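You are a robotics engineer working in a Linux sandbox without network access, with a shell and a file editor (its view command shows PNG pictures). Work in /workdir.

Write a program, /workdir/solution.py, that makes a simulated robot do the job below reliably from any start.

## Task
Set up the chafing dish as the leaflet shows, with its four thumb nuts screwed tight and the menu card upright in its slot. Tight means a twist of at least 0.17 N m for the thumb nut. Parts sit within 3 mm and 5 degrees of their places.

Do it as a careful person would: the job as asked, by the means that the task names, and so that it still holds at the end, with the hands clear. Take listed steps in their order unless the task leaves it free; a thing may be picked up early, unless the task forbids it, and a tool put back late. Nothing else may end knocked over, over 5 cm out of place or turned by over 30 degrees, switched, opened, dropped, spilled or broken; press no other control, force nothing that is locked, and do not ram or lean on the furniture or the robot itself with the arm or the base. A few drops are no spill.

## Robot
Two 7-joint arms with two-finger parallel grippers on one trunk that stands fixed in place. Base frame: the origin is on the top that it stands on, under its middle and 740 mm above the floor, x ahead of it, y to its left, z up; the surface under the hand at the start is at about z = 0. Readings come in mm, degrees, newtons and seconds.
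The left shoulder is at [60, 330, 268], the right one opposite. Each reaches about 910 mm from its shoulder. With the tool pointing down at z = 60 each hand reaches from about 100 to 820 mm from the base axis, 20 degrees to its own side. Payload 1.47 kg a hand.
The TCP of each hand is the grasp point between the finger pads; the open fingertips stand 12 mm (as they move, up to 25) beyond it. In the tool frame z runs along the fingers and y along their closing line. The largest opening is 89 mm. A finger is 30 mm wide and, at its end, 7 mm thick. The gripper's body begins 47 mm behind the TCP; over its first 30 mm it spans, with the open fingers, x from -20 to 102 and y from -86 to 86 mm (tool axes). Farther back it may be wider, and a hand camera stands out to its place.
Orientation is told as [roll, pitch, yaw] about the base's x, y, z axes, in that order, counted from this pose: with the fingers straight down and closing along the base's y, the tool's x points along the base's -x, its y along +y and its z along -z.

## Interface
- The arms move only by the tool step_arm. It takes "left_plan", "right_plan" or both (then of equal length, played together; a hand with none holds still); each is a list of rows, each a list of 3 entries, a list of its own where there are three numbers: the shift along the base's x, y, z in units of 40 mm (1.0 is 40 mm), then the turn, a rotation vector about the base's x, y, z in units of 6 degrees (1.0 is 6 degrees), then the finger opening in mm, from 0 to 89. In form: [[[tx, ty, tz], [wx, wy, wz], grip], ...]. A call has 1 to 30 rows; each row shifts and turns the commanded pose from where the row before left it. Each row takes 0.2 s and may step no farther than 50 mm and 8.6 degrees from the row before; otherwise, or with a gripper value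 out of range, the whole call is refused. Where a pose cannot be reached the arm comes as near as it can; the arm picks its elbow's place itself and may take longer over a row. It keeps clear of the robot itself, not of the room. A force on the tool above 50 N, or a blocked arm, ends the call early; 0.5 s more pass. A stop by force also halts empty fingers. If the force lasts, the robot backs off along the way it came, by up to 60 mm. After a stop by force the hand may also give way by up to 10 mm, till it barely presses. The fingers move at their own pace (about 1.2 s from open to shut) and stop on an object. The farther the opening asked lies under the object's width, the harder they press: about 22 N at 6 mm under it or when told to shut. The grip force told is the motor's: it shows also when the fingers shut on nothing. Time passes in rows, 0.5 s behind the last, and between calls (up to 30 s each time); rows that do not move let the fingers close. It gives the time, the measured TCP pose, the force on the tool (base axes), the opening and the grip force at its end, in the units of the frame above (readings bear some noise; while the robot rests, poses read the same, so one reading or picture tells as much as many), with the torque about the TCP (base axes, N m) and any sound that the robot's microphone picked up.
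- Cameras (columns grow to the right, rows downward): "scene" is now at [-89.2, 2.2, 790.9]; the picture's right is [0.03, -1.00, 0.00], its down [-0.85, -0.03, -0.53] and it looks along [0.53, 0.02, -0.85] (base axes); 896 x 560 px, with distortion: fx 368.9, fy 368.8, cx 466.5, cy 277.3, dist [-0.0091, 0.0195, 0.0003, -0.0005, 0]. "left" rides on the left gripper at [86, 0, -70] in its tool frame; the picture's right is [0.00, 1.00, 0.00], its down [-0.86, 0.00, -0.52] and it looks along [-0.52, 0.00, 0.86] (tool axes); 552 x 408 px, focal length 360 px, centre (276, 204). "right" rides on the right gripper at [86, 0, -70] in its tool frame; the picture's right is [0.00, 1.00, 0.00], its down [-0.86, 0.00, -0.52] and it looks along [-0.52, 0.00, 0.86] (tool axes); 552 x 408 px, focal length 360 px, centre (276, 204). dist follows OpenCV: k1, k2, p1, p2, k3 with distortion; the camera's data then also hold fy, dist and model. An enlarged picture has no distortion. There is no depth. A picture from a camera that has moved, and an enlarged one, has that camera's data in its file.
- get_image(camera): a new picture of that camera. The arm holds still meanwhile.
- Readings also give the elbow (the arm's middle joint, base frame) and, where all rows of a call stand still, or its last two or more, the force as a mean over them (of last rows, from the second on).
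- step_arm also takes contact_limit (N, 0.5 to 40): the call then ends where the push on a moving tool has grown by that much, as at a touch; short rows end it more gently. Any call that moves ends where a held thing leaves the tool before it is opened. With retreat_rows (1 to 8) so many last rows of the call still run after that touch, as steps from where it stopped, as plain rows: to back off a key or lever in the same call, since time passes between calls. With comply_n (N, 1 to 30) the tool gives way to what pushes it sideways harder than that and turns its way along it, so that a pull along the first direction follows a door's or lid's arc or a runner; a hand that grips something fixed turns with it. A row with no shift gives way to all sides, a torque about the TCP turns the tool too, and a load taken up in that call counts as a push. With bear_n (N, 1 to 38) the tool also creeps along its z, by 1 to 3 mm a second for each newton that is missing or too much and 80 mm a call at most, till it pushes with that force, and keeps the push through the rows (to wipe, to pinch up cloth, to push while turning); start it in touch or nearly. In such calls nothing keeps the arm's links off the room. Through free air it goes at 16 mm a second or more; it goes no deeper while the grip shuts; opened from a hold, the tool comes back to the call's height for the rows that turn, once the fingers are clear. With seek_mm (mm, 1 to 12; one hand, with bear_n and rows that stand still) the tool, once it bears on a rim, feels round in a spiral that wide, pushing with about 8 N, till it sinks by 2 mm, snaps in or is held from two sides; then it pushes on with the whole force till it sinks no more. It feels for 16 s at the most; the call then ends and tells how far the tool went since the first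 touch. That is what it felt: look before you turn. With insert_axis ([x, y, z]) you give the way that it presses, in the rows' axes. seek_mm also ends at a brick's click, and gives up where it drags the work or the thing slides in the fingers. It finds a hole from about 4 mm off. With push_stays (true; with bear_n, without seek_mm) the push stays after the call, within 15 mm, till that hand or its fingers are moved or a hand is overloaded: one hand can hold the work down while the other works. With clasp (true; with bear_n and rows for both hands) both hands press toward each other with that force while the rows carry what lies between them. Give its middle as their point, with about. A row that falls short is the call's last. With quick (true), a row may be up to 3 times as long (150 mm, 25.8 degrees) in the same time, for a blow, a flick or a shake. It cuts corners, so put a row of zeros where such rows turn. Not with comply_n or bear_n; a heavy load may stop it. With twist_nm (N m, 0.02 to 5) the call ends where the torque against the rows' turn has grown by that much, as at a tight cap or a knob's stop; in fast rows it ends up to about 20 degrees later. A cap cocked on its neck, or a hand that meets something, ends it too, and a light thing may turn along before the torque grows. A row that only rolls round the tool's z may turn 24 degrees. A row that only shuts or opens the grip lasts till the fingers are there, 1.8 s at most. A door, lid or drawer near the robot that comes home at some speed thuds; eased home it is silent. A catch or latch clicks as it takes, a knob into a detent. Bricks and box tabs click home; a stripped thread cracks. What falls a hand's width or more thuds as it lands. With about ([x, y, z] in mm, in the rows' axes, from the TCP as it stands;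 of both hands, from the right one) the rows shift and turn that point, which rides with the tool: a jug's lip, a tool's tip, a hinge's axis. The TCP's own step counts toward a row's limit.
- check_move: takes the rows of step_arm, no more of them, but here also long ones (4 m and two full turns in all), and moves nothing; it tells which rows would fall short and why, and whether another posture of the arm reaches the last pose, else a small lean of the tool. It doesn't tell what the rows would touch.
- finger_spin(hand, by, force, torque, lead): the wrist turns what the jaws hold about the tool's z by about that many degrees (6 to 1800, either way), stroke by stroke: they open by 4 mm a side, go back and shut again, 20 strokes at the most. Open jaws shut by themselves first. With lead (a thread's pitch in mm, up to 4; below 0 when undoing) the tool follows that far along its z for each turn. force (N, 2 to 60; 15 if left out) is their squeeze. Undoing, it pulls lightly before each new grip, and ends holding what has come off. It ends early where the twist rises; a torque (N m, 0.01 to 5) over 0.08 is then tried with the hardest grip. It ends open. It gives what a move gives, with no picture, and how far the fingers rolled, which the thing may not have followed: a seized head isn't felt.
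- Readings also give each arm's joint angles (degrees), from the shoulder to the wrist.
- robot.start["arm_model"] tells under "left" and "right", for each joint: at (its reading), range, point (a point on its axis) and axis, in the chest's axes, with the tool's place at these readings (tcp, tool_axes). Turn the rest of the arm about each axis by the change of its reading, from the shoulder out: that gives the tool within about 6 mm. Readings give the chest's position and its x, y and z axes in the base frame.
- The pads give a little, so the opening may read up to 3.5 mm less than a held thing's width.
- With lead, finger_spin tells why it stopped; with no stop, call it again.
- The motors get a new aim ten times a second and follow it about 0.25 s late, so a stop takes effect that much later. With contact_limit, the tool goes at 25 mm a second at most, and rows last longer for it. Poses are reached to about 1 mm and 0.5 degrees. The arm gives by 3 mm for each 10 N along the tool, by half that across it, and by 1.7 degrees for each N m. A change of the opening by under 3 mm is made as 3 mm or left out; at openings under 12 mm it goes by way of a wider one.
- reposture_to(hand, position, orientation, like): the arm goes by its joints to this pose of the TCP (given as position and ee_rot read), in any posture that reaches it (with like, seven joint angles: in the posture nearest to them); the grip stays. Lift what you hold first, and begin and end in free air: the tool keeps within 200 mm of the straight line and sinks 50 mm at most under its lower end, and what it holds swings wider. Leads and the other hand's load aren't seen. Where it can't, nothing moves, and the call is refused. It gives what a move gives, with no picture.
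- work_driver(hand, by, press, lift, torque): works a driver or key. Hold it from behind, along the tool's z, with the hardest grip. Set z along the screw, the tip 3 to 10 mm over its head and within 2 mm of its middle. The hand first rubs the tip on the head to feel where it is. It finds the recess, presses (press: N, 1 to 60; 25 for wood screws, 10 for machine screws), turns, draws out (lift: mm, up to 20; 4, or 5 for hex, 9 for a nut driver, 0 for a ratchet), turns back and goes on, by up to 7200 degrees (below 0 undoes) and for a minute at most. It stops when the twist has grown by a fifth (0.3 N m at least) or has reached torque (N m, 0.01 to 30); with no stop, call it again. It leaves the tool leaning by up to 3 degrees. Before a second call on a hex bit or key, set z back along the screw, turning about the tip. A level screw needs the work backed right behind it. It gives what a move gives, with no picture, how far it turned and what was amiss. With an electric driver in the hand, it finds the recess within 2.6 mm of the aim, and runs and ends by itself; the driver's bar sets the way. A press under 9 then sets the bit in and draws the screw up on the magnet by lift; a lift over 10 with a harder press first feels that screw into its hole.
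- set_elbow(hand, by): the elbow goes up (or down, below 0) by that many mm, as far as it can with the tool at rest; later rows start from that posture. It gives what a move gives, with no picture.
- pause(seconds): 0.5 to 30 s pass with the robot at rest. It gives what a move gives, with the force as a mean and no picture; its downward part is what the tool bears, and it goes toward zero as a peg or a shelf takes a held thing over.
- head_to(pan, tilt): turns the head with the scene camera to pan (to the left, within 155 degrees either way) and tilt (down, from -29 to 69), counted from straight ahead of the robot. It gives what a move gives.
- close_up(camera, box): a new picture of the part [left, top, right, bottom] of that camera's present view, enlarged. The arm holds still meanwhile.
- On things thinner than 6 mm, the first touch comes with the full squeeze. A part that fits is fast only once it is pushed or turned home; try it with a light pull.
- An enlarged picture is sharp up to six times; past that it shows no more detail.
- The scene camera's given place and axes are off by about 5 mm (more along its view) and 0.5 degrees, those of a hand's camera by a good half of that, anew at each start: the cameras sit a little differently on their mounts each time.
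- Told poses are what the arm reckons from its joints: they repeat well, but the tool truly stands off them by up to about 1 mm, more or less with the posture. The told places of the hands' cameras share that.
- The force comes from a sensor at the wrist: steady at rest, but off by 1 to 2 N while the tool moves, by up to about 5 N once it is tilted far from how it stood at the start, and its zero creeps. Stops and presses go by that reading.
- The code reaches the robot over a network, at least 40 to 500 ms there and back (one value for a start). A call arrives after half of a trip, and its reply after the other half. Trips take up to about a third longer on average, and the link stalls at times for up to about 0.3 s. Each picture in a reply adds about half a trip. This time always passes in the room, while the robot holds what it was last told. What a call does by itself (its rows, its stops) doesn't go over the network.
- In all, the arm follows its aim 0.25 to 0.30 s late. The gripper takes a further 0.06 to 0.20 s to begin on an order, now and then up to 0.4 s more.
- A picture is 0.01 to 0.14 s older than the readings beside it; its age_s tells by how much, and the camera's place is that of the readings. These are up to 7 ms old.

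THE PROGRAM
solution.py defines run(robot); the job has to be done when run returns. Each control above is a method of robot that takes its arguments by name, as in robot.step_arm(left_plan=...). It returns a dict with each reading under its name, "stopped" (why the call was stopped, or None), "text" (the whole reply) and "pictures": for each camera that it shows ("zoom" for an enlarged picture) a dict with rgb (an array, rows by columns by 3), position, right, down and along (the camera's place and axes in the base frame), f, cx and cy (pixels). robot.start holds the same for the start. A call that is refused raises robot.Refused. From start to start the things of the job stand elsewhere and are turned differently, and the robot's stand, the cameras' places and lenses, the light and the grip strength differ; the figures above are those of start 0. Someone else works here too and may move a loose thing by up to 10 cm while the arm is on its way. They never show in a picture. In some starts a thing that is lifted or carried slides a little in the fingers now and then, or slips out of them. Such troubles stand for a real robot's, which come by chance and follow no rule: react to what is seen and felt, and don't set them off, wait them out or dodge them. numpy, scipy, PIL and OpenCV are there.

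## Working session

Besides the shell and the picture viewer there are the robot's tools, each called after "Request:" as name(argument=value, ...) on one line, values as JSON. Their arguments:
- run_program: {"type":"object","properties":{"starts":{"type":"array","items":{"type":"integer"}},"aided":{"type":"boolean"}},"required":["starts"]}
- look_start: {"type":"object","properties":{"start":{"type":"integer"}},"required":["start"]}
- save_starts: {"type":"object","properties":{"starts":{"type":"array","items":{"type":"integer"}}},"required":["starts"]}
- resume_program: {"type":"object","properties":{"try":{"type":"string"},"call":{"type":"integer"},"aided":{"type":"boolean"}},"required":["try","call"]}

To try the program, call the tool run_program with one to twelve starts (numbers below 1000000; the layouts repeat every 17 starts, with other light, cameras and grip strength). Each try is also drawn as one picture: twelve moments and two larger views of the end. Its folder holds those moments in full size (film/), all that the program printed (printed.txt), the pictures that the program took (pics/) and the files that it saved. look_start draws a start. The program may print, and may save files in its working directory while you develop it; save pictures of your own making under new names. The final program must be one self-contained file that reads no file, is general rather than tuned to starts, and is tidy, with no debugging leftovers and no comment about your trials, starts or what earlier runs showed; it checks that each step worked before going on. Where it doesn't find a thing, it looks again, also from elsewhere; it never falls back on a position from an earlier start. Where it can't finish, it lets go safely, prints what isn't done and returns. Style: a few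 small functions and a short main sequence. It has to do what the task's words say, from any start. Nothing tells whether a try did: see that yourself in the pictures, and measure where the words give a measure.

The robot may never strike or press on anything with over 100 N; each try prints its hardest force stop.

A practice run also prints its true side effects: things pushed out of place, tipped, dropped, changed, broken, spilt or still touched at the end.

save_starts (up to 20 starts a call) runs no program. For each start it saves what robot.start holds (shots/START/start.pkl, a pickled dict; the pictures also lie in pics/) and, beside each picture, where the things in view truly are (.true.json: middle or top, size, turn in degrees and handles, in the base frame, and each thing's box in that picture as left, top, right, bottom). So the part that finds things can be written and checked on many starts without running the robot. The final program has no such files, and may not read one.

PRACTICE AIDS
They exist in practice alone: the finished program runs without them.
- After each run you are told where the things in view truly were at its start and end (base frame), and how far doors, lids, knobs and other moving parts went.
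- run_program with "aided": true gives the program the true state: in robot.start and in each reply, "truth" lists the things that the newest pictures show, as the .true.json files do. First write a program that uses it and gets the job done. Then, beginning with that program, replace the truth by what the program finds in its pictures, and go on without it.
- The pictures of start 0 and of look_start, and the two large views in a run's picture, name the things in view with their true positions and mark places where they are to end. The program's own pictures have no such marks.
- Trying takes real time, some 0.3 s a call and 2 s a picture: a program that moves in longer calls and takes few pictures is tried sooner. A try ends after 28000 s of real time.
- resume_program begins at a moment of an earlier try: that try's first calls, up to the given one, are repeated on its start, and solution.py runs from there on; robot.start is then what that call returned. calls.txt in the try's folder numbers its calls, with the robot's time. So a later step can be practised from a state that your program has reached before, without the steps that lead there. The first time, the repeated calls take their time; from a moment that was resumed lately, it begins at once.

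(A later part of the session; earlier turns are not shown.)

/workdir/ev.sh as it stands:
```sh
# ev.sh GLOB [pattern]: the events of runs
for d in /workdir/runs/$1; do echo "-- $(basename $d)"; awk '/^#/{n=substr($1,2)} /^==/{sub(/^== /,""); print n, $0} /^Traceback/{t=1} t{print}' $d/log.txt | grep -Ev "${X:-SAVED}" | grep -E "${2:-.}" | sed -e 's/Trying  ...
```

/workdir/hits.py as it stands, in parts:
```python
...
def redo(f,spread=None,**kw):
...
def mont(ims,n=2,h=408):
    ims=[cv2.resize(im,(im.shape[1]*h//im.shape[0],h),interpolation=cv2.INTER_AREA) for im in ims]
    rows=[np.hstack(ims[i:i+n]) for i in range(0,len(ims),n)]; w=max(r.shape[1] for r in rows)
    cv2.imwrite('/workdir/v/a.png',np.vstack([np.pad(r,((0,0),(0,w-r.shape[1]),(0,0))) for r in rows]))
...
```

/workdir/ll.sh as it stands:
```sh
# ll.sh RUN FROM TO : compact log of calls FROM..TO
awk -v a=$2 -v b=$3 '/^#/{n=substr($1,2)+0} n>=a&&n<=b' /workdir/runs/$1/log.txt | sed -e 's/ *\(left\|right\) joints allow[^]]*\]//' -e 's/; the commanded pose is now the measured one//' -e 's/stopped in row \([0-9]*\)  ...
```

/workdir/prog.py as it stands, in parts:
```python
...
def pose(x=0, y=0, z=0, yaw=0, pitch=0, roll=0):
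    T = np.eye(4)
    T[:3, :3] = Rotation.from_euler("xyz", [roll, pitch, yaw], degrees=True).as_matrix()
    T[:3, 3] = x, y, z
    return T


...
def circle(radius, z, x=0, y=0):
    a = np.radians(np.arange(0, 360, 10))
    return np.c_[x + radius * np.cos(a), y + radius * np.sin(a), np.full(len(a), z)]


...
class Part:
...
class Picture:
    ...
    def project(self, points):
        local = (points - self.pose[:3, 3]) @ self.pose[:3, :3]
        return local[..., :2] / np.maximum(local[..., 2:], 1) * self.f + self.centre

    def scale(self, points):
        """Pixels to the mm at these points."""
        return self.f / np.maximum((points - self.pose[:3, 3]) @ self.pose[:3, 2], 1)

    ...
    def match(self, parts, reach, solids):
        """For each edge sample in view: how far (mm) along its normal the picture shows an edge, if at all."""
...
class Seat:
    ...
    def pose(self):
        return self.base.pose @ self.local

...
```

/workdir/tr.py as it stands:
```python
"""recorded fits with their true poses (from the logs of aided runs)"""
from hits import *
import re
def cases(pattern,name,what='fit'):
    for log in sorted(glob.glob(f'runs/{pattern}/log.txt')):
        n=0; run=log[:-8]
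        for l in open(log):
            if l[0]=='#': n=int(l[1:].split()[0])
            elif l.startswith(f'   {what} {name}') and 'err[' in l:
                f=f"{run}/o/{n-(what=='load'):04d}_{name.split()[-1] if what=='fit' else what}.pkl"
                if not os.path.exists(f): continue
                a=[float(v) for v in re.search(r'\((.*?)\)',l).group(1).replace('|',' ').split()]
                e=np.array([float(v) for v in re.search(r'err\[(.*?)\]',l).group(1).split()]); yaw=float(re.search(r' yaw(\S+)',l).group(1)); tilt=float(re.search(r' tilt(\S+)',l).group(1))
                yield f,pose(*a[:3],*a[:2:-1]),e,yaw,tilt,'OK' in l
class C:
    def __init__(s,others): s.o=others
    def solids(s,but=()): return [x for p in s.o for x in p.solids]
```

Request:
run_program(starts=[86,89,95,101], aided=true)

```text
start 86: the program ran to its end; ended at 1626 s after 763 calls; force stops 0; side effects: none; picture: runs/028_start86/film.png
truly, at the start (base frame, mm): burner tray middle [567.0, 108.0, 17.0], turned 88.0 degrees; square leg middle [734.0, -37.0, 66.0], turned 95.0 degrees; square leg middle [730.0, 13.0, 66.0], turned 95.0 degrees; square leg middle [726.0, 63.0, 66.0], turned 95.0 degrees; square leg middle [722.0, 113.0, 66.0], turned 95.0 degrees; fuel can middle [759.0, 442.0, 21.0], turned 99.0 degrees; pan frame middle [691.0, -251.0, 6.0], turned 90.0 degrees; water pan middle [480.0, -203.0, 35.0], turned 89.0 degrees; food dish middle [474.0, 360.0, 32.0], turned -167.0 degrees; dish lid middle [606.0, 357.0, 16.0], turned -180.0 degrees; food dish middle [416.0, 528.0, 32.0], turned -175.0 degrees; dish lid middle [587.0, 540.0, 16.0], turned -169.0 degrees; menu card middle [714.0, 207.0, 33.0], turned 95.0 degrees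; thumb nut middle [762.0, 309.0, 10.0], turned 80.0 degrees; thumb nut middle [687.0, 419.0, 10.0], turned 79.0 degrees; thumb nut middle [712.0, 319.0, 10.0], turned 99.0 degrees
truly, at the end (base frame, mm): burner tray middle [530.0, 110.0, 17.0], turned 88.0 degrees; square leg middle [455.0, -25.0, 73.0], turned 86.0 degrees; square leg middle [463.0, 249.0, 73.0], turned 176.0 degrees; square leg middle [575.0, -29.0, 73.0], turned 86.0 degrees; square leg middle [583.0, 245.0, 73.0], turned 87.0 degrees; fuel can middle [517.0, 55.0, 33.0], turned 98.0 degrees; pan frame middle [519.0, 111.0, 118.0], turned 88.0 degrees; water pan middle [519.0, 112.0, 116.0], turned 88.0 degrees; food dish middle [517.0, 58.0, 117.0], turned -92.0 degrees; dish lid middle [519.0, 60.0, 157.0], turned 89.0 degrees; food dish middle [521.0, 164.0, 117.0], turned 88.0 degrees; dish lid middle [521.0, 164.0, 157.0], turned -92.0 degrees; menu card middle [621.0, 108.0, 40.0], turned -92.0 degrees; thumb nut middle [463.0, 249.0, 134.0], turned 69.0 degrees; thumb nut middle [583.0, 245.0, 134.0], turned 67.0 degrees; thumb nut middle [575.0, -29.0, 134.0], turned 89.0 degrees

start 89: the program ran to its end; ended at 790 s after 381 calls; force stops 0; side effects: none; picture: runs/028_start89/film.png
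truly, at the start (base frame, mm): burner tray middle [556.0, -86.0, 17.0], turned 139.0 degrees; square leg middle [755.0, -72.0, 66.0], turned 135.0 degrees; square leg middle [720.0, -36.0, 66.0], turned 135.0 degrees; square leg middle [685.0, -1.0, 66.0], turned 135.0 degrees; square leg middle [650.0, 35.0, 66.0], turned 135.0 degrees; fuel can middle [424.0, 253.0, 21.0], turned 137.0 degrees; fuel can middle [337.0, 365.0, 21.0], turned 148.0 degrees; pan frame middle [880.0, -277.0, 6.0], turned 135.0 degrees; water pan middle [709.0, -426.0, 35.0], turned 141.0 degrees; food dish middle [285.0, 22.0, 32.0], turned -144.0 degrees; dish lid middle [386.0, 113.0, 16.0], turned -130.0 degrees; food dish middle [117.0, 115.0, 32.0], turned -96.0 degrees; dish lid middle [248.0, 247.0, 16.0], turned -131.0 degrees; menu card middle [583.0, 102.0, 33.0], turned 135.0 degrees; thumb nut middle [544.0, 198.0, 10.0], turned 143.0 degrees; thumb nut middle [486.0, 217.0, 10.0], turned 132.0 degrees
truly, at the end (base frame, mm): burner tray middle [555.0, -85.0, 17.0], turned 139.0 degrees; square leg middle [405.0, -49.0, 73.0], turned 49.0 degrees; square leg middle [691.0, -138.0, 73.0], turned 138.0 degrees; square leg middle [612.0, -229.0, 73.0], turned 139.0 degrees; square leg middle [484.0, 42.0, 73.0], turned 139.0 degrees; fuel can middle [590.0, -130.0, 33.0], turned 141.0 degrees; fuel can middle [507.0, -58.0, 33.0], turned 152.0 degrees; pan frame middle [880.0, -277.0, 6.0], turned 135.0 degrees; water pan middle [709.0, -426.0, 35.0], turned 141.0 degrees; food dish middle [285.0, 22.0, 32.0], turned -144.0 degrees; dish lid middle [386.0, 113.0, 16.0], turned -130.0 degrees; food dish middle [117.0, 115.0, 32.0], turned -96.0 degrees; dish lid middle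 [248.0, 247.0, 16.0], turned -131.0 degrees; menu card middle [583.0, 102.0, 33.0], turned 135.0 degrees; thumb nut middle [544.0, 198.0, 10.0], turned 143.0 degrees; thumb nut middle [486.0, 217.0, 10.0], turned 132.0 degrees
FAILED the pan frame doesn't get into its place

start 95: the program ran to its end; ended at 124 s after 48 calls; force stops 0; side effects: none; picture: runs/028_start95/film.png
truly, at the start (base frame, mm): burner tray middle [573.0, -90.0, 17.0], turned 135.0 degrees; square leg middle [788.0, -50.0, 66.0], turned 142.0 degrees; square leg middle [749.0, -19.0, 66.0], turned 142.0 degrees; square leg middle [710.0, 12.0, 66.0], turned 142.0 degrees; square leg middle [671.0, 43.0, 66.0], turned 142.0 degrees; fuel can middle [432.0, 260.0, 21.0], turned 133.0 degrees; fuel can middle [358.0, 349.0, 21.0], turned 140.0 degrees; pan frame middle [903.0, -290.0, 6.0], turned 136.0 degrees; water pan middle [723.0, -409.0, 35.0], turned 135.0 degrees; food dish middle [298.0, -7.0, 32.0], turned -129.0 degrees; dish lid middle [406.0, 105.0, 16.0], turned -143.0 degrees; food dish middle [151.0, 120.0, 32.0], turned -151.0 degrees; dish lid middle [285.0, 237.0, 16.0], turned -141.0 degrees; menu card middle [596.0, 102.0, 33.0], turned 142.0 degrees; thumb nut middle [529.0, 200.0, 10.0], turned 146.0 degrees; thumb nut middle [487.0, 226.0, 10.0], turned 138.0 degrees
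truly, at the end (base frame, mm): burner tray middle [573.0, -90.0, 17.0], turned 135.0 degrees; square leg middle [749.0, -19.0, 66.0], turned 142.0 degrees; square leg middle [710.0, 12.0, 66.0], turned 142.0 degrees; square leg middle [671.0, 43.0, 66.0], turned 142.0 degrees; fuel can middle [432.0, 260.0, 21.0], turned 133.0 degrees; fuel can middle [358.0, 349.0, 21.0], turned 140.0 degrees; pan frame middle [903.0, -290.0, 6.0], turned 136.0 degrees; water pan middle [723.0, -409.0, 35.0], turned 135.0 degrees; food dish middle [298.0, -7.0, 32.0], turned -129.0 degrees; dish lid middle [406.0, 105.0, 16.0], turned -143.0 degrees; food dish middle [151.0, 120.0, 32.0], turned -151.0 degrees; dish lid middle [285.0, 237.0, 16.0], turned -141.0 degrees; menu card middle [596.0, 102.0, 33.0], turned 142.0 degrees; thumb nut middle [529.0, 200.0, 10.0], turned 146.0 degrees; thumb nut middle [487.0, 226.0, 10.0], turned 138.0 degrees; thumb nut middle [503.0, 161.0, 10.0], turned 141.0 degrees
EXC Trouble('the burner tray is not where it should be')

start 101: the program ran to its end; ended at 1785 s after 687 calls; force stops 0; side effects: none; picture: runs/028_start101/film.png
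truly, at the start (base frame, mm): burner tray middle [549.0, -81.0, 17.0], turned 140.0 degrees; square leg middle [789.0, -56.0, 66.0], turned 137.0 degrees; square leg middle [753.0, -22.0, 66.0], turned 137.0 degrees; square leg middle [716.0, 13.0, 66.0], turned 137.0 degrees; square leg middle [679.0, 47.0, 66.0], turned 137.0 degrees; fuel can middle [434.0, 281.0, 21.0], turned 145.0 degrees; fuel can middle [319.0, 341.0, 21.0], turned 140.0 degrees; pan frame middle [903.0, -270.0, 6.0], turned 133.0 degrees; water pan middle [710.0, -404.0, 35.0], turned 133.0 degrees; food dish middle [298.0, 32.0, 32.0], turned -131.0 degrees; dish lid middle [388.0, 115.0, 16.0], turned -135.0 degrees; food dish middle [122.0, 143.0, 32.0], turned -116.0 degrees; dish lid middle [237.0, 267.0, 16.0], turned -145.0 degrees; menu card middle [610.0, 111.0, 33.0], turned 137.0 degrees; thumb nut middle [533.0, 192.0, 10.0], turned 161.0 degrees; thumb nut middle [488.0, 219.0, 10.0], turned 156.0 degrees
truly, at the end (base frame, mm): burner tray middle [549.0, -81.0, 17.0], turned 140.0 degrees; square leg middle [398.0, -47.0, 73.0], turned 48.0 degrees; square leg middle [476.0, 45.0, 73.0], turned -132.0 degrees; square leg middle [685.0, -133.0, 73.0], turned 138.0 degrees; square leg middle [607.0, -224.0, 73.0], turned 138.0 degrees; fuel can middle [584.0, -126.0, 33.0], turned 149.0 degrees; pan frame middle [541.0, -90.0, 118.0], turned 139.0 degrees; water pan middle [542.0, -90.0, 116.0], turned 140.0 degrees; food dish middle [581.0, -123.0, 117.0], turned 140.0 degrees; dish lid middle [583.0, -123.0, 157.0], turned 140.0 degrees; food dish middle [502.0, -55.0, 117.0], turned 140.0 degrees; dish lid middle [501.0, -54.0, 157.0], turned 140.0 degrees; menu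 card middle [608.0, -12.0, 40.0], turned 140.0 degrees; thumb nut middle [476.0, 45.0, 134.0], turned 162.0 degrees; thumb nut middle [398.0, -47.0, 134.0], turned 133.0 degrees; thumb nut middle [685.0, -133.0, 134.0], turned 115.0 degrees
```

```bash
cd /workdir; X='SAVED|PLAN |DONE' W=170 sh ev.sh '028*' | head -70
```

```text
-- 028_start101
-- 028_start86
649 PRINT the menu card can't be brought into its seat
658 PLACES menu card lost [609. 358. 27.] [[621 364 10] [761 220 10]] truth [((609 357 28) 180 0)]
668 MAKE menu card [621. 364. 10.] 3 q1.02 [609.7 357.4 29.6] lean0 truth ((609 357 28) 180 0) 15s
677 PRINT the menu card can't be brought into its seat
685 PLACES menu card lost [608. 358. 27.] [] truth [((610 357 28) 180 0)]
695 MAKE menu card [608. 358. 27.] 3 q1.05 [610.7 357.4 30. ] lean0 truth ((610 357 28) 180 0) 16s
704 PRINT the menu card can't be brought into its seat
712 PLACES menu card lost [608. 359. 28.] [[649 375 10]] truth [((610 358 28) 180 0)]
722 MAKE menu card [649. 375. 10.] 3 q1.01 [610.8 358.1 29.7] lean0 truth ((610 358 28) 180 0) 15s
-- 028_start89
241 PRINT the pan frame is not where it should be
243 PLACES pan frame lost [ 755. -452. 6.] [] truth [((880 -277 6) 135 0)]
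252 MAKE pan frame [ 755. -452. 6.] 3 NONE truth ((880 -277 6) 135 0) 27s
261 MAKE pan frame [ 755. -452. 6.] 3 NONE truth ((880 -277 6) 135 0) 35s
264 PRINT the pan frame is not where it should be
266 PLACES pan frame lost [ 753. -451. 6.] [] truth [((880 -277 6) 135 0)]
275 MAKE pan frame [ 754. -452. 6.] 3 NONE truth ((880 -277 6) 135 0) 30s
284 MAKE pan frame [ 753. -451. 6.] 3 NONE truth ((880 -277 6) 135 0) 40s
287 PRINT the pan frame is not where it should be
289 PLACES pan frame lost [ 752. -451. 6.] [] truth [((880 -277 6) 135 0)]
298 MAKE pan frame [ 755. -452. 6.] 3 NONE truth ((880 -277 6) 135 0) 30s
307 MAKE pan frame [ 752. -451. 6.] 3 NONE truth ((880 -277 6) 135 0) 35s
310 PRINT the pan frame is not where it should be
312 PLACES pan frame lost [ 753. -451. 6.] [] truth [((880 -277 6) 135 0)]
321 MAKE pan frame [ 755. -452. 6.] 3 NONE truth ((880 -277 6) 135 0) 28s
330 MAKE pan frame [ 753. -451. 6.] 3 NONE truth ((880 -277 6) 135 0) 35s
333 PRINT the pan frame is not where it should be
335 PLACES pan frame lost [ 754. -452. 6.] [] truth [((880 -277 6) 135 0)]
344 MAKE pan frame [ 755. -452. 6.] 3 NONE truth ((880 -277 6) 135 0) 29s
353 MAKE pan frame [ 754. -452. 6.] 3 NONE truth ((880 -277 6) 135 0) 34s
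356 PRINT the pan frame is not where it should be
358 PLACES pan frame lost [ 753. -451. 6.] [] truth [((880 -277 6) 135 0)]
368 MAKE pan frame [ 755. -452. 6.] 3 NONE truth ((880 -277 6) 135 0) 28s
377 MAKE pan frame [ 753. -451. 6.] 3 NONE truth ((880 -277 6) 135 0) 34s
380 PRINT the pan frame is not where it should be
380 FAILED the pan frame doesn't get into its place
-- 028_start95
Traceback (most recent call last):
 File "/workdir/dev.py" line 95 in run
 try: fn(Proxy(robot))
 ~~^^^^^^^^^^^^^^
 File "/workdir/dev.py" line 150 in run
 P.print=_print; SAVE[0]='all'; cell=P.Cell(robot); P.get_ready(cell); save(cell,"ready"); P.set_tray(cell); job(cell,until)
 ~~~~~~~~~~^^^^^^
 File "/workdir/prog.py" line 1684 in set_tray
 ease(cell cell.tray [38 * cell.tray.pose[:2 1]] cost)
 ~~~~^^^^^^^^^^^^^^^^^^^^^^^^^^^^^^^^^^^^^^^^^^^^^^^^^^^^^
 File "/workdir/prog.py" line 1499 in ease
 drag(*best[1:])
 ~~~~^^^^^^^^^^^
 File "/workdir/prog.py" line 1470 in drag
 approach(plan)
 ~~~~~~~~^^^^^^
 File "/workdir/prog.py" line 1287 in approach
 raise missing(part)
prog.Trouble: the burner tray is not where it should be
```

```bash
cd /workdir && grep -n "detect \(pan frame\|water\)" runs/028_start89/log.txt | head -5 | cut -c1-170; W=170 sh ll.sh 028_start89 239 243 | grep -v ' rep '; W=170 sh ll.sh 028_start95 36 48| grep -v ' rep '; W=170 sh ll.sh 028_start86 636 650 | grep -v ' rep '; grep -n "PLAN menu" runs/028_start86/log.txt | cut -c1-130| head -30; ls runs/028_start89/o | head -40 | tr '\n' ' '
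```

```text
19:   detect pan frame [  30 1050 -600  680] ['(764.9 -442.1 0.0|0.0 0.0 141.2)'] 5.4s
20:   detect water pan [  30 1050 -600  680] ['(810.2 -233.8 0.0|0.0 0.0 135.1)'] 4.0s
82:   detect pan frame [  30 1050 -600  680] ['(754.7 -452.0 0.0|0.0 0.0 141.1)'] 5.4s
83:   detect water pan [  30 1050 -600  680] ['(846.1 -283.2 0.0|0.0 0.0 135.0)'] 3.5s
508:   detect pan frame [  30 1050 -600  680] ['(754.7 -451.9 0.0|0.0 0.0 141.0)'] 2.6s
#239 pic scene
== PLAN pan frame right 34 (132.2 0.0 24.4|0.0 0.0 90.0) [ 13. 31. -20. 94. 12. 57. -62.] 0.2
== PLAN pan frame right 34 (132.2 0.0 24.4|0.0 0.0 90.0) [ 13. 31. -20. 94. 12. 57. -62.] 0.2
#241 pic right
 fit pan frame 1 FAIL q0.29 n312 (748.3 -456.4 0.0|0.0 -0.0 141.2) d [-6.4 -4.48 0. ] [-0. 0. 0.12] err[-131.7 -179.4 0. ] yaw6.2 tilt0
== PRINT Trying again: the pan frame is not where it should be
#243 pic scene
 detect pan frame [ 30 1050 -600 680] ['(754.7 -451.9 0.0|0.0 0.0 141.0)']
== PLACES pan frame lost [ 755. -452. 6.] [] truth [((880.0 -277.0 6.0) 135.0 0)]
#36 pic scene
 detect burner tray [ 494. 654. -170. -10.] ['(562.8 -104.8 0.0|0.0 0.0 134.3)']
 detect leaflet [ 274. 534. -433. -173.] ['(407.7 -296.5 0.0|0.0 0.0 133.4)' '(267.0 -429.1 0.0|0.0 0.0 -46.6)']
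#37 pic scene
 detect rack [ 30 1050 -600 680] ['(673.4 43.4 0.0|0.0 0.0 141.4)']
 detect pan frame [ 30 1050 -600 680] ['(898.0 -288.3 0.0|0.0 0.0 136.2)' '(770.7 -434.0 0.0|0.0 0.0 135.2)']
 detect water pan [ 30 1050 -600 680] ['(718.8 -407.1 0.0|0.0 0.0 135.5)']
 detect food dish [ 30 1050 -600 680] ['(151.9 120.2 0.0|0.0 0.0 28.7)' '(299.4 -7.0 0.0|0.0 0.0 51.3)']
 detect dish lid [ 30 1050 -600 680] ['(405.3 105.1 0.0|0.0 0.0 37.5)' '(285.0 237.6 0.0|0.0 0.0 38.8)']
 detect fuel can [ 30 1050 -600 680] ['(357.1 349.3 0.0|0.0 0.0 -0.0)' '(431.1 260.1 0.0|0.0 0.0 -0.0)']
 detect thumb nut [ 30 1050 -600 680] ['(456.1 187.8 0.0|0.0 0.0 -0.0)' '(506.5 163.1 0.0|0.0 0.0 0.0)' '(489.7 228.2 0.0|0.0 0.0 0.0)' '(531.6 202.4 0.0|0.0 0.0 0.0)']
#38 pic scene
 fit thumb nut 1 OK q0.71 n32 (454.5 186.7 0.0|-0.0 -0.0 -0.0) d [-1.54 -1.18 0. ] [0. 0. 0.] err[-32.5 -39.3 -0.5] yaw-0.0 tilt0
#39 pic scene
 fit thumb nut 1 OK q0.69 n32 (504.5 162.7 -0.0|-0.0 0.0 0.0) d [-1.99 -0.34 -0. ] [0. 0. 0.] err[-24.5 -37.3 -0.5] yaw0.0 tilt0
#40 pic scene
 fit thumb nut 1 OK q0.60 n32 (488.7 226.9 0.0|0.0 0.0 0.0) d [-0.97 -1.35 0. ] [0. 0. 0.] err[ 1.7 0.9 -0.5] yaw0.0 tilt0
#41 pic scene
 fit thumb nut 1 OK q0.71 n32 (530.6 201.2 0.0|0.0 0.0 0.0) d [-1.07 -1.18 0. ] [0. 0. 0.] err[ 1.6 1.2 -0.5] yaw0.0 tilt0
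== SAVED ready at call 41
== NO PLAN menu card (637.9 -27.1 21.0|15.0 0.0 134.6) 0.7
== NO PLAN menu card (637.8 -27.1 21.4|17.0 0.0 134.6) 0.7
== NO PLAN menu card (637.8 -27.1 21.7|19.0 0.0 134.6) 0.6
== NO PLAN menu card (637.9 -27.1 21.0|15.0 0.0 134.6) 0.8
== NO PLAN menu card (637.8 -27.1 21.4|17.0 0.0 134.6) 0.7
== NO PLAN menu card (637.8 -27.1 21.7|19.0 0.0 134.6) 0.6
== PLAN menu card left 21 (0.0 0.0 70.6|0.0 0.0 0.0) [ 23. 25. 0. 93. -0. 62. -16.] 0.3
== PLAN menu card left 12 (2.0 0.0 70.1|0.0 12.0 0.0) [ 22. 17. 0. 108. 5. 44. -20.] 0.2
== PLAN menu card left 12 (2.0 0.0 70.1|0.0 12.0 0.0) [ 22. 17. 0. 108. 5. 44. -20.] 0.2
== PLAN burner tray left 0 (0.0 0.0 35.6|0.0 0.0 -90.0) [ 40. 44. 0. 69. -0. 67. -95.] 0.0
#43 pic left
 fit burner tray 1 OK q0.88 n217 (566.4 -97.0 -0.0|0.0 0.0 134.5) d [ 0.36 0.93 -0. ] [-0. -0. -0.11] err[ 1.3 0.7 -0. ] yaw-0.5 tilt0
#45 l=1x[0 0 0 0 0 0] g86  -> t121.6 [566.0 -97.7 135.2] [-0.2 0.0 44.5] F [0.4 0.2 0.1] gap 85.8 0.0
#46 pic left
 fit burner tray 1 OK q0.50 n103 (566.6 -97.2 -0.0|0.0 0.0 134.4) d [ 0.19 -0.2 -0. ] [-0. 0. -0.09] err[ 1.5 0.5 -0. ] yaw-0.6 tilt0
#47 l=4x[ 0.6 0.5 -69.6 0.1 0.1 -0.1] g70  -> t123.6 [566.6 -97.3 66.0] [0.1 0.0 44.5] F [0.0 0.3 -0.1] gap 69.9 0.1
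#48 pic left
 fit burner tray 1 FAIL q0.42 n42 (566.0 -96.4 -0.0|0.0 0.0 134.8) d [-0.61 0.79 0. ] [ 0. -0. 0.32] err[ 0.8 1.3 -0. ] yaw-0.2 tilt0
Traceback (most recent call last):
 File "/workdir/dev.py" line 95 in run
 try: fn(Proxy(robot))
 ~~^^^^^^^^^^^^^^
 File "/workdir/dev.py" line 150 in run
 P.print=_print; SAVE[0]='all'; cell=P.Cell(robot); P.get_ready(cell); save(cell,"ready"); P.set_tray(cell); job(cell,until)
 ~~~~~~~~~~^^^^^^
 File "/workdir/prog.py" line 1684 in set_tray
 ease(cell cell.tray [38 * cell.tray.pose[:2 1]] cost)
 ~~~~^^^^^^^^^^^^^^^^^^^^^^^^^^^^^^^^^^^^^^^^^^^^^^^^^^^^^
 File "/workdir/prog.py" line 1499 in ease
 drag(*best[1:])
 ~~~~^^^^^^^^^^^
 File "/workdir/prog.py" line 1470 in drag
 approach(plan)
 ~~~~~~~~^^^^^^
 File "/workdir/prog.py" line 1287 in approach
 raise missing(part)
prog.Trouble: the burner tray is not where it should be

#637 pic left
 fit burner tray 16 OK q0.63 n474 (519.9 110.8 0.0|0.0 0.0 88.6) d [-0.18 -0.78 0. ] [0. 0. 0.05] err[0.9 0.6 0. ] yaw0.6 tilt0
#638 pic scene
 fit dish lid 1 OK q0.80 n184 (519.1 59.1 141.5|-0.1 0.1 88.6) d [ 0.41 0.21 -0.03] [-0.1 -0.1 0.02] err[ 0.1 -0.8 -0. ] yaw-0.4 tilt0
== DONE dish lid call 638 t 1439.0
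== SAVED card at call 639
#640 pic scene
== PLAN menu card left 26 (2.0 -0.0 73.1|0.0 -12.0 180.0) [ 7. 39. 0. 70. 13. 68. 97.] 0.1
== PLAN menu card left 21 (2.0 0.0 70.1|0.0 12.0 0.0) [ 7. 40. 0. 71. 13. 68. -83.] 0.2
== PLAN menu card left 30 (3.9 0.0 71.5|0.0 24.0 0.0) [ 3. 38. 0. 75. 26. 66. -93.] 0.3
== PLAN menu card left 21 (2.0 0.0 70.1|0.0 12.0 0.0) [ 7. 40. 0. 71. 13. 68. -83.] 0.2
#642 l=1x[0 0 0 0 0 0] g70  -> t1447.2 [711.2 208.3 175.3] [0.1 11.9 94.5] F [0.0 0.8 0.4] gap 69.7 0.1
#643 pic left
 fit menu card 1 OK q0.84 n58 (714.2 209.0 5.0|0.0 0.0 94.7) d [ 3.01 2.36 -0. ] [-0. 0. 0.25] err[ 0.2 2. -0.5] yaw-0.3 tilt0
#644 l=4x[ 2.8 2.7 -78.2 -0.1 -0.1 0.3] g18  -> t1448.9 [714.1 210.7 97.7] [-0.2 12.0 94.9] F [-0.1 0.7 0.6] gap 17.6 0.2
#645 pic left
 fit menu card 1 OK q0.83 n71 (714.4 209.5 5.0|0.0 0.0 94.7) d [0.17 0.51 0. ] [-0. 0. -0.02] err[ 0.4 2.5 -0.5] yaw-0.3 tilt0
#646 l=2x[ 0.1 0.8 -22.6 -0. 0.2 -0.2] g18 contact_limit=6  -> t1450.6 [713.8 211.9 74.5] [-0.1 11.9 94.4] F [0.3 0.8 0.1] gap 17.6 0.1
#647 l=1x[0 0 0 0 0 0] g0  -> t1452.0 [713.8 211.9 74.4] [-0.1 11.9 94.4] F [0.3 0.8 0.2] gap 4.0 25.6
#648 pic left
 fit menu card 1 OK q0.83 n71 (714.3 209.9 5.0|-0.1 -0.0 94.3) d [-0.06 0.37 0. ] [ 0.01 -0.14 -0.38] err[ 0.2 2.9 -0.5] yaw0.3 tilt0
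#649 l=3x[ 0. 0. 35. 0. 0. 0.] g0 contact_limit=30  -> t1454.2 [713.4 212.0 109.9] [-0.1 11.9 94.4] F [0.0 0.4 0.0] gap 4.0 25.8
== PRINT Trying again: the menu card can't be brought into its seat
#650 l=6x[0 0 0 0 0 0] g0  -> t1456.1 [713.5 212.0 109.9] [-0.1 11.9 94.4] F [-0.2 0.4 0.0] gap 4.0 26.3
103:== NO PLAN menu card (656.6 105.1 21.0|15.0 0.0 88.4) 0.2
104:== NO PLAN menu card (656.6 105.1 21.4|17.0 0.0 88.4) 0.2
105:== NO PLAN menu card (656.6 105.1 21.7|19.0 0.0 88.4) 0.2
106:== NO PLAN menu card (656.6 105.1 21.0|15.0 0.0 88.4) 0.1
107:== NO PLAN menu card (656.6 105.1 21.4|17.0 0.0 88.4) 0.2
108:== NO PLAN menu card (656.6 105.1 21.7|19.0 0.0 88.4) 0.1
109:== PLAN menu card left 22 (0.0 0.0 70.6|0.0 0.0 180.0) [ 11.  42.   0.  65.  -0.  73. 105.] 0.1
110:== PLAN menu card left 19 (2.0 0.0 70.1|0.0 12.0 0.0) [  7.  40.   0.  71.  13.  68. -83.] 0.1
111:== PLAN menu card left 29 (3.9 0.0 71.5|0.0 24.0 0.0) [  3.  38.   0.  75.  26.  66. -93.] 0.2
1298:== PLAN menu card left 26 (2.0 -0.0 73.1|0.0 -12.0 180.0) [ 7. 39.  0. 70. 13. 68. 97.] 0.1
1299:== PLAN menu card left 21 (2.0 0.0 70.1|0.0 12.0 0.0) [  7.  40.   0.  71.  13.  68. -83.] 0.2
1300:== PLAN menu card left 30 (3.9 0.0 71.5|0.0 24.0 0.0) [  3.  38.   0.  75.  26.  66. -93.] 0.3
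1301:== PLAN menu card left 21 (2.0 0.0 70.1|0.0 12.0 0.0) [  7.  40.   0.  71.  13.  68. -83.] 0.2
1356:== PLAN menu card left 33 (2.0 -0.0 73.1|0.0 -12.0 180.0) [-3. 28.  0. 86. -1. 78. -3.] 0.3
1357:== PLAN menu card left 28 (2.0 -0.0 70.1|0.0 -12.0 180.0) [-3. 28.  0. 86. -1. 77. -3.] 0.2
1358:== PLAN menu card left 45 (3.9 -0.0 71.5|0.0 -24.0 180.0) [-2. 42.  0. 65. -1. 97. -3.] 0.6
1359:== PLAN menu card left 28 (2.0 -0.0 70.1|0.0 -12.0 180.0) [-3. 28.  0. 86. -1. 77. -3.] 0.2
1412:== PLAN menu card left 33 (2.0 -0.0 73.1|0.0 -12.0 180.0) [-3. 29.  0. 86. -1. 78. -3.] 0.2
1413:== PLAN menu card left 28 (2.0 -0.0 70.1|0.0 -12.0 180.0) [-3. 29.  0. 86. -1. 77. -3.] 0.2
1414:== PLAN menu card left 46 (3.9 -0.0 71.5|0.0 -24.0 180.0) [-2. 42.  0. 64. -1. 98. -2.] 0.5
1415:== PLAN menu card left 28 (2.0 -0.0 70.1|0.0 -12.0 180.0) [-3. 29.  0. 86. -1. 77. -3.] 0.2
1468:== PLAN menu card left 33 (2.0 -0.0 73.1|0.0 -12.0 180.0) [-3. 29.  0. 86. -1. 78. -3.] 0.2
1469:== PLAN menu card left 28 (2.0 -0.0 70.1|0.0 -12.0 180.0) [-3. 29.  0. 86. -1. 77. -3.] 0.2
1470:== PLAN menu card left 46 (3.9 -0.0 71.5|0.0 -24.0 180.0) [-2. 42.  0. 64. -1. 98. -3.] 0.5
1471:== PLAN menu card left 28 (2.0 -0.0 70.1|0.0 -12.0 180.0) [-3. 29.  0. 86. -1. 77. -3.] 0.2
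0009.jpg 0009_detect.pkl 0010.jpg 0010_nut.pkl 0011.jpg 0011_nut.pkl 0012.jpg 0012_nut.pkl 0013.jpg 0013_nut.pkl 0015.jpg 0015_tray.pkl 0017.jpg 0017_tray.pkl 0020.jpg 0020_tray.pkl 0022.jpg 0022_tray.pkl 0027.jpg 0027_tray.pkl 0029.jpg 0029_tray.pkl 0031.jpg 0031_tray.pkl 0034.jpg 0034_tray.pkl 0036.jpg 0036_detect.pkl 0037.jpg 0037_detect.pkl 0038.jpg 0038_nut.pkl 0039.jpg 0039_nut.pkl 0040.jpg 0040_nut.pkl 0041.jpg 0041_nut.pkl 0045.jpg 0045_can.pkl 
```

```bash
cd /workdir && export OMP_NUM_THREADS=1 && cat > t1.py <<'E'
from tr import *
d=rec('runs/028_start89/o/0037_detect.pkl'); pic=d['pics'][0]
sol=[s for p in d['others'] if p.kind in(TRAY,EASEL,RACK,LEG) for s in p.solids]
ims=[]
for kind,T in [(FRAME,pose(880,-277,0,135)),(FRAME,pose(754.7,-452,0,141)),(PAN,pose(709,-426,0,141)),(PAN,pose(846,-283,0,135))]:
    r=dev._fit([Part(kind,T)],[pic],ROUGH,solids=sol,reach=10); print(kind.name,f'{r.quality:.2f}',r.count,dev.fmt(r.move@T))
    im=pic.im.copy(); pts,n,off,found=pic.match([Part(kind,r.move@T)],1,sol); hit=found&(abs(off)<np.maximum(.7,1.1/pic.scale(pts)))
    c=pic.project(np.array([790,-350,0.])).astype(int); x0,y0=max(c[0]-140,0),max(c[1]-100,0); im=cv2.resize(im[y0:y0+204,x0:x0+276],None,fx=2,fy=2,interpolation=cv2.INTER_CUBIC)
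    for (u,v),h in zip(pic.project(pts),hit): cv2.circle(im,(int(((u-x0)*2-.5)*16),int(((v-y0)*2-.5)*16)),14,(0,255,0) if h else (0,0,255),-1,cv2.LINE_AA,4)
    ims.append(im)
ims=ims[:2]+redo('028_start95/o/0048_tray')+redo('028_start86/o/0643_card')+redo('028_start86/o/0645_card')+redo('028_start86/o/0648_card')
mont(ims,3)
E
python t1.py; W=150 sh ll.sh 028_start86 724 763 | grep  'fit\|load\|STOP' | sed -e 's/(.*) d/d/' | cut -c1-150
```

```text
pan frame 0.99 312 (874.2 -277.9 4.7|0.3 0.2 134.7)
pan frame 0.51 312 (761.1 -456.4 -12.3|0.3 -0.7 141.3)
water pan 0.94 215 (703.2 -425.0 5.6|0.2 0.2 141.2)
water pan 0.82 215 (841.4 -278.3 9.1|-1.1 2.0 133.8)
028_start95/o/0048_tray q0.42 19/42 (566.0 -96.4 -0.0|0.0 0.0 134.8) [-0.61  0.8   0.  ] [ 0.   -0.    0.32]
028_start86/o/0643_card q0.73 43/57 (714.7 202.1 5.0|0.0 -0.0 94.9) [ 3.51 -4.52  0.  ] [0.   0.   0.36]
028_start86/o/0645_card q0.83 65/71 (714.4 209.5 5.0|0.0 0.0 94.7) [0.17 0.51 0.  ] [-0.    0.   -0.02]
028_start86/o/0648_card q0.83 62/71 (714.3 209.9 5.0|-0.1 -0.0 94.3) [-0.06  0.37  0.  ] [ 0.01 -0.14 -0.38]
 fit menu card 1 OK q0.89 n72 d [-1.24 0.2 0. ] [-0. -0. 0.08] err[-0.4 0.3 -0.5] yaw-0.1 tilt0
 fit menu card 1 OK q0.76 n72 d [-0.86 0.15 0. ] [-0. 0. 0.05] err[-1.3 0.4 -0.5] yaw-0.1 tilt0
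 fit menu card 1 OK q0.76 n72 d [-0.48 -0.14 0. ] [ 0.19 -0. 0.18] err[-2.7 1.2 -0.5] yaw0.1 tilt0
 fit burner tray 7 OK q0.83 n43 d [-0.3 -0.38 0. ] [-0. -0. 0.02] err[0.6 0.2 0. ] yaw0.6 tilt0
 load menu card OK q0.75 n71 q0.79 n31 d [0.4 2.2 0.7] [ 1.1 -0. -0.7] err[-0.3 -0.2 0.6] yaw-0.1 tilt17 vs17
 fit burner tray 7 OK q0.69 n51 d [-0.26 -0.36 0. ] [-0. -0. 0.01] err[ 0.3 -0.2 0. ] yaw0.6 tilt0
 load menu card OK q0.77 n72 q0.00 n0 d [-0. 0. 0.] [ 0. -0. 0.] err[0.2 0.1 0.5] yaw-0.6 tilt17 vs17
#744 l=5x[ 0. 0. -14.5 0. 0. 0. ] g0 contact_limit=3  -> t1597.1 [641.4 108.4 87.0] [-17.4 -12.5 -87.6] F [0.5 0.4 0.9] gap 4.0 25.3 STOP5 touch; the 
 fit burner tray 7 OK q0.77 n115 d [0.03 0.42 0. ] [-0. -0. -0.23] err[0.4 0.2 0. ] yaw0.4 tilt0
#757 l=12x[ -0. -0. -22. 0. 0. 0.] g20 contact_limit=4  -> t1618.8 [626.7 106.6 92.7] [0.1 0.0 178.2] F [0.5 0.5 0.5] gap 20.0 0.1 STOP12 touch; the c
 fit burner tray 7 OK q0.81 n109 d [ 0.14 0. -0. ] [-0. 0. -0.] err[0.5 0.2 0. ] yaw0.4 tilt0
 fit menu card 1 OK q0.88 n56 d [-0.14 0.86 0.05] [-0.01 -0. -0.01] err[ 0.2 0.5 -0.5] yaw0.4 tilt0
```

View /workdir/v/a.png

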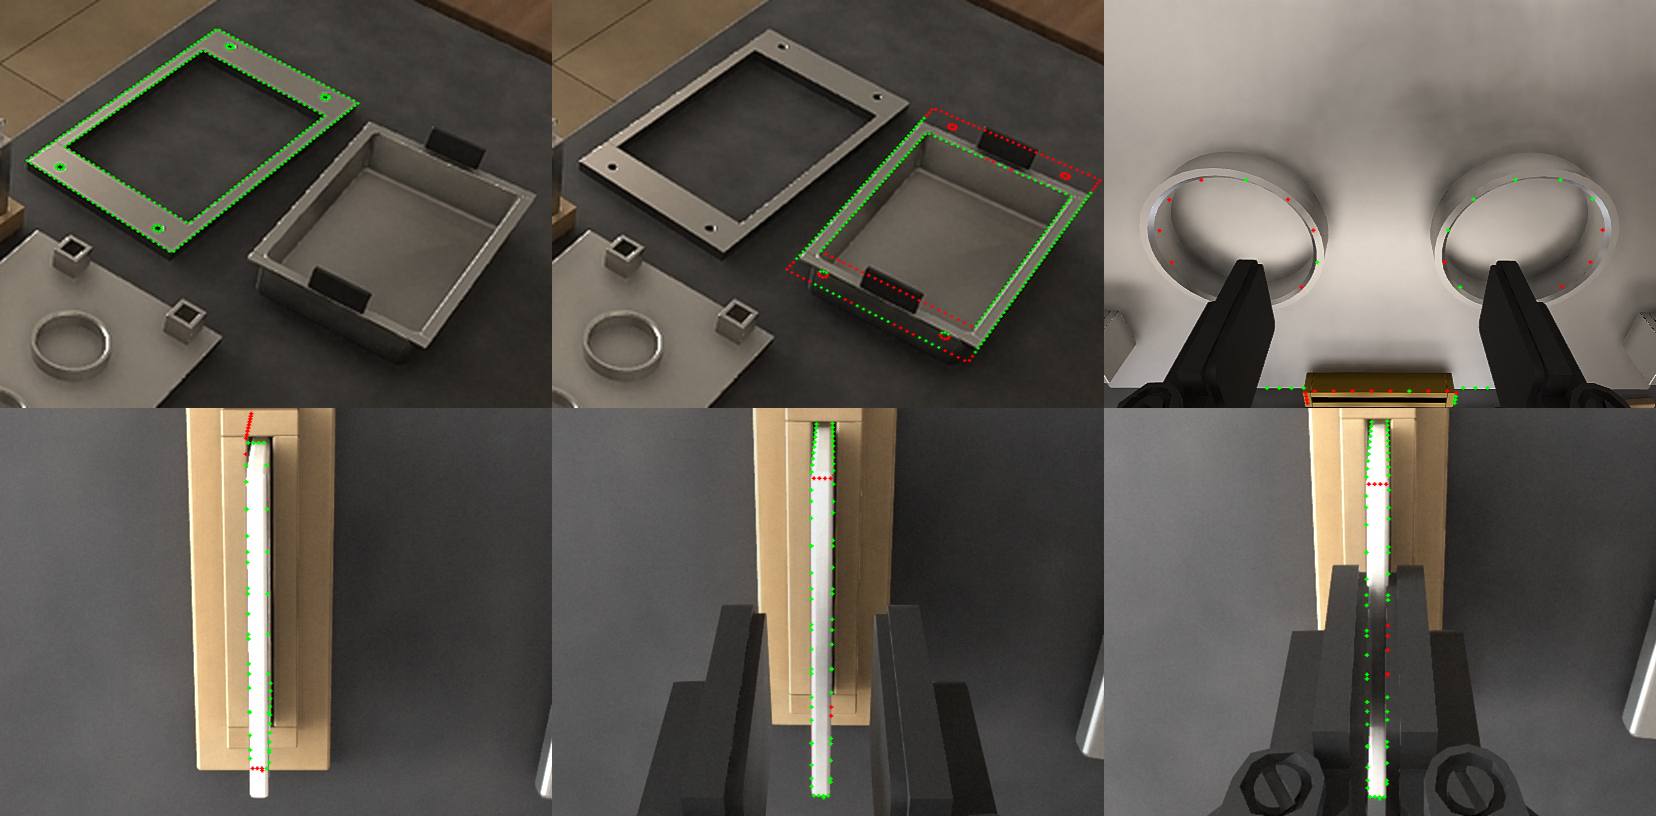

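```bash
cd /workdir && ls && wc -l src/* prog.py && cat build.sh && du -sh runs && df -h . | tail -1
```

```text
__pycache__
aid.py
asm.py
build.sh
cal0.pkl
core.py
dev.py
dv.py
e1.py
ev.sh
exp.py
fake.py
fr.py
fr2.py
fr3.py
grid.py
hits.py
kin.py
lay.py
layouts.pkl
lg.sh
ll.sh
log.txt
meas.py
meas2.py
mo.py
mont.py
pics
pn.py
prog.py
qs.py
rec.py
runs
shots
solution.py
src
src_ctx5a
src_ctx7
start0
sub.py
sv.py
t1.py
t2.py
t3.py
tr.py
tune.py
tv.py
v
    72 src/a_geometry.py
   242 src/b_parts.py
   244 src/c_vision.py
   118 src/d_reach.py
   199 src/e_robot.py
   277 src/f_finding.py
   366 src/g_handling.py
   211 src/h_steps.py
    49 src/i_job.py
  1778 prog.py
  3556 total
cd /workdir; cat src/[a-z]_*.py > prog.py
4.1G	runs
/dev/vda        252G  5.6G   76G   7% /
```

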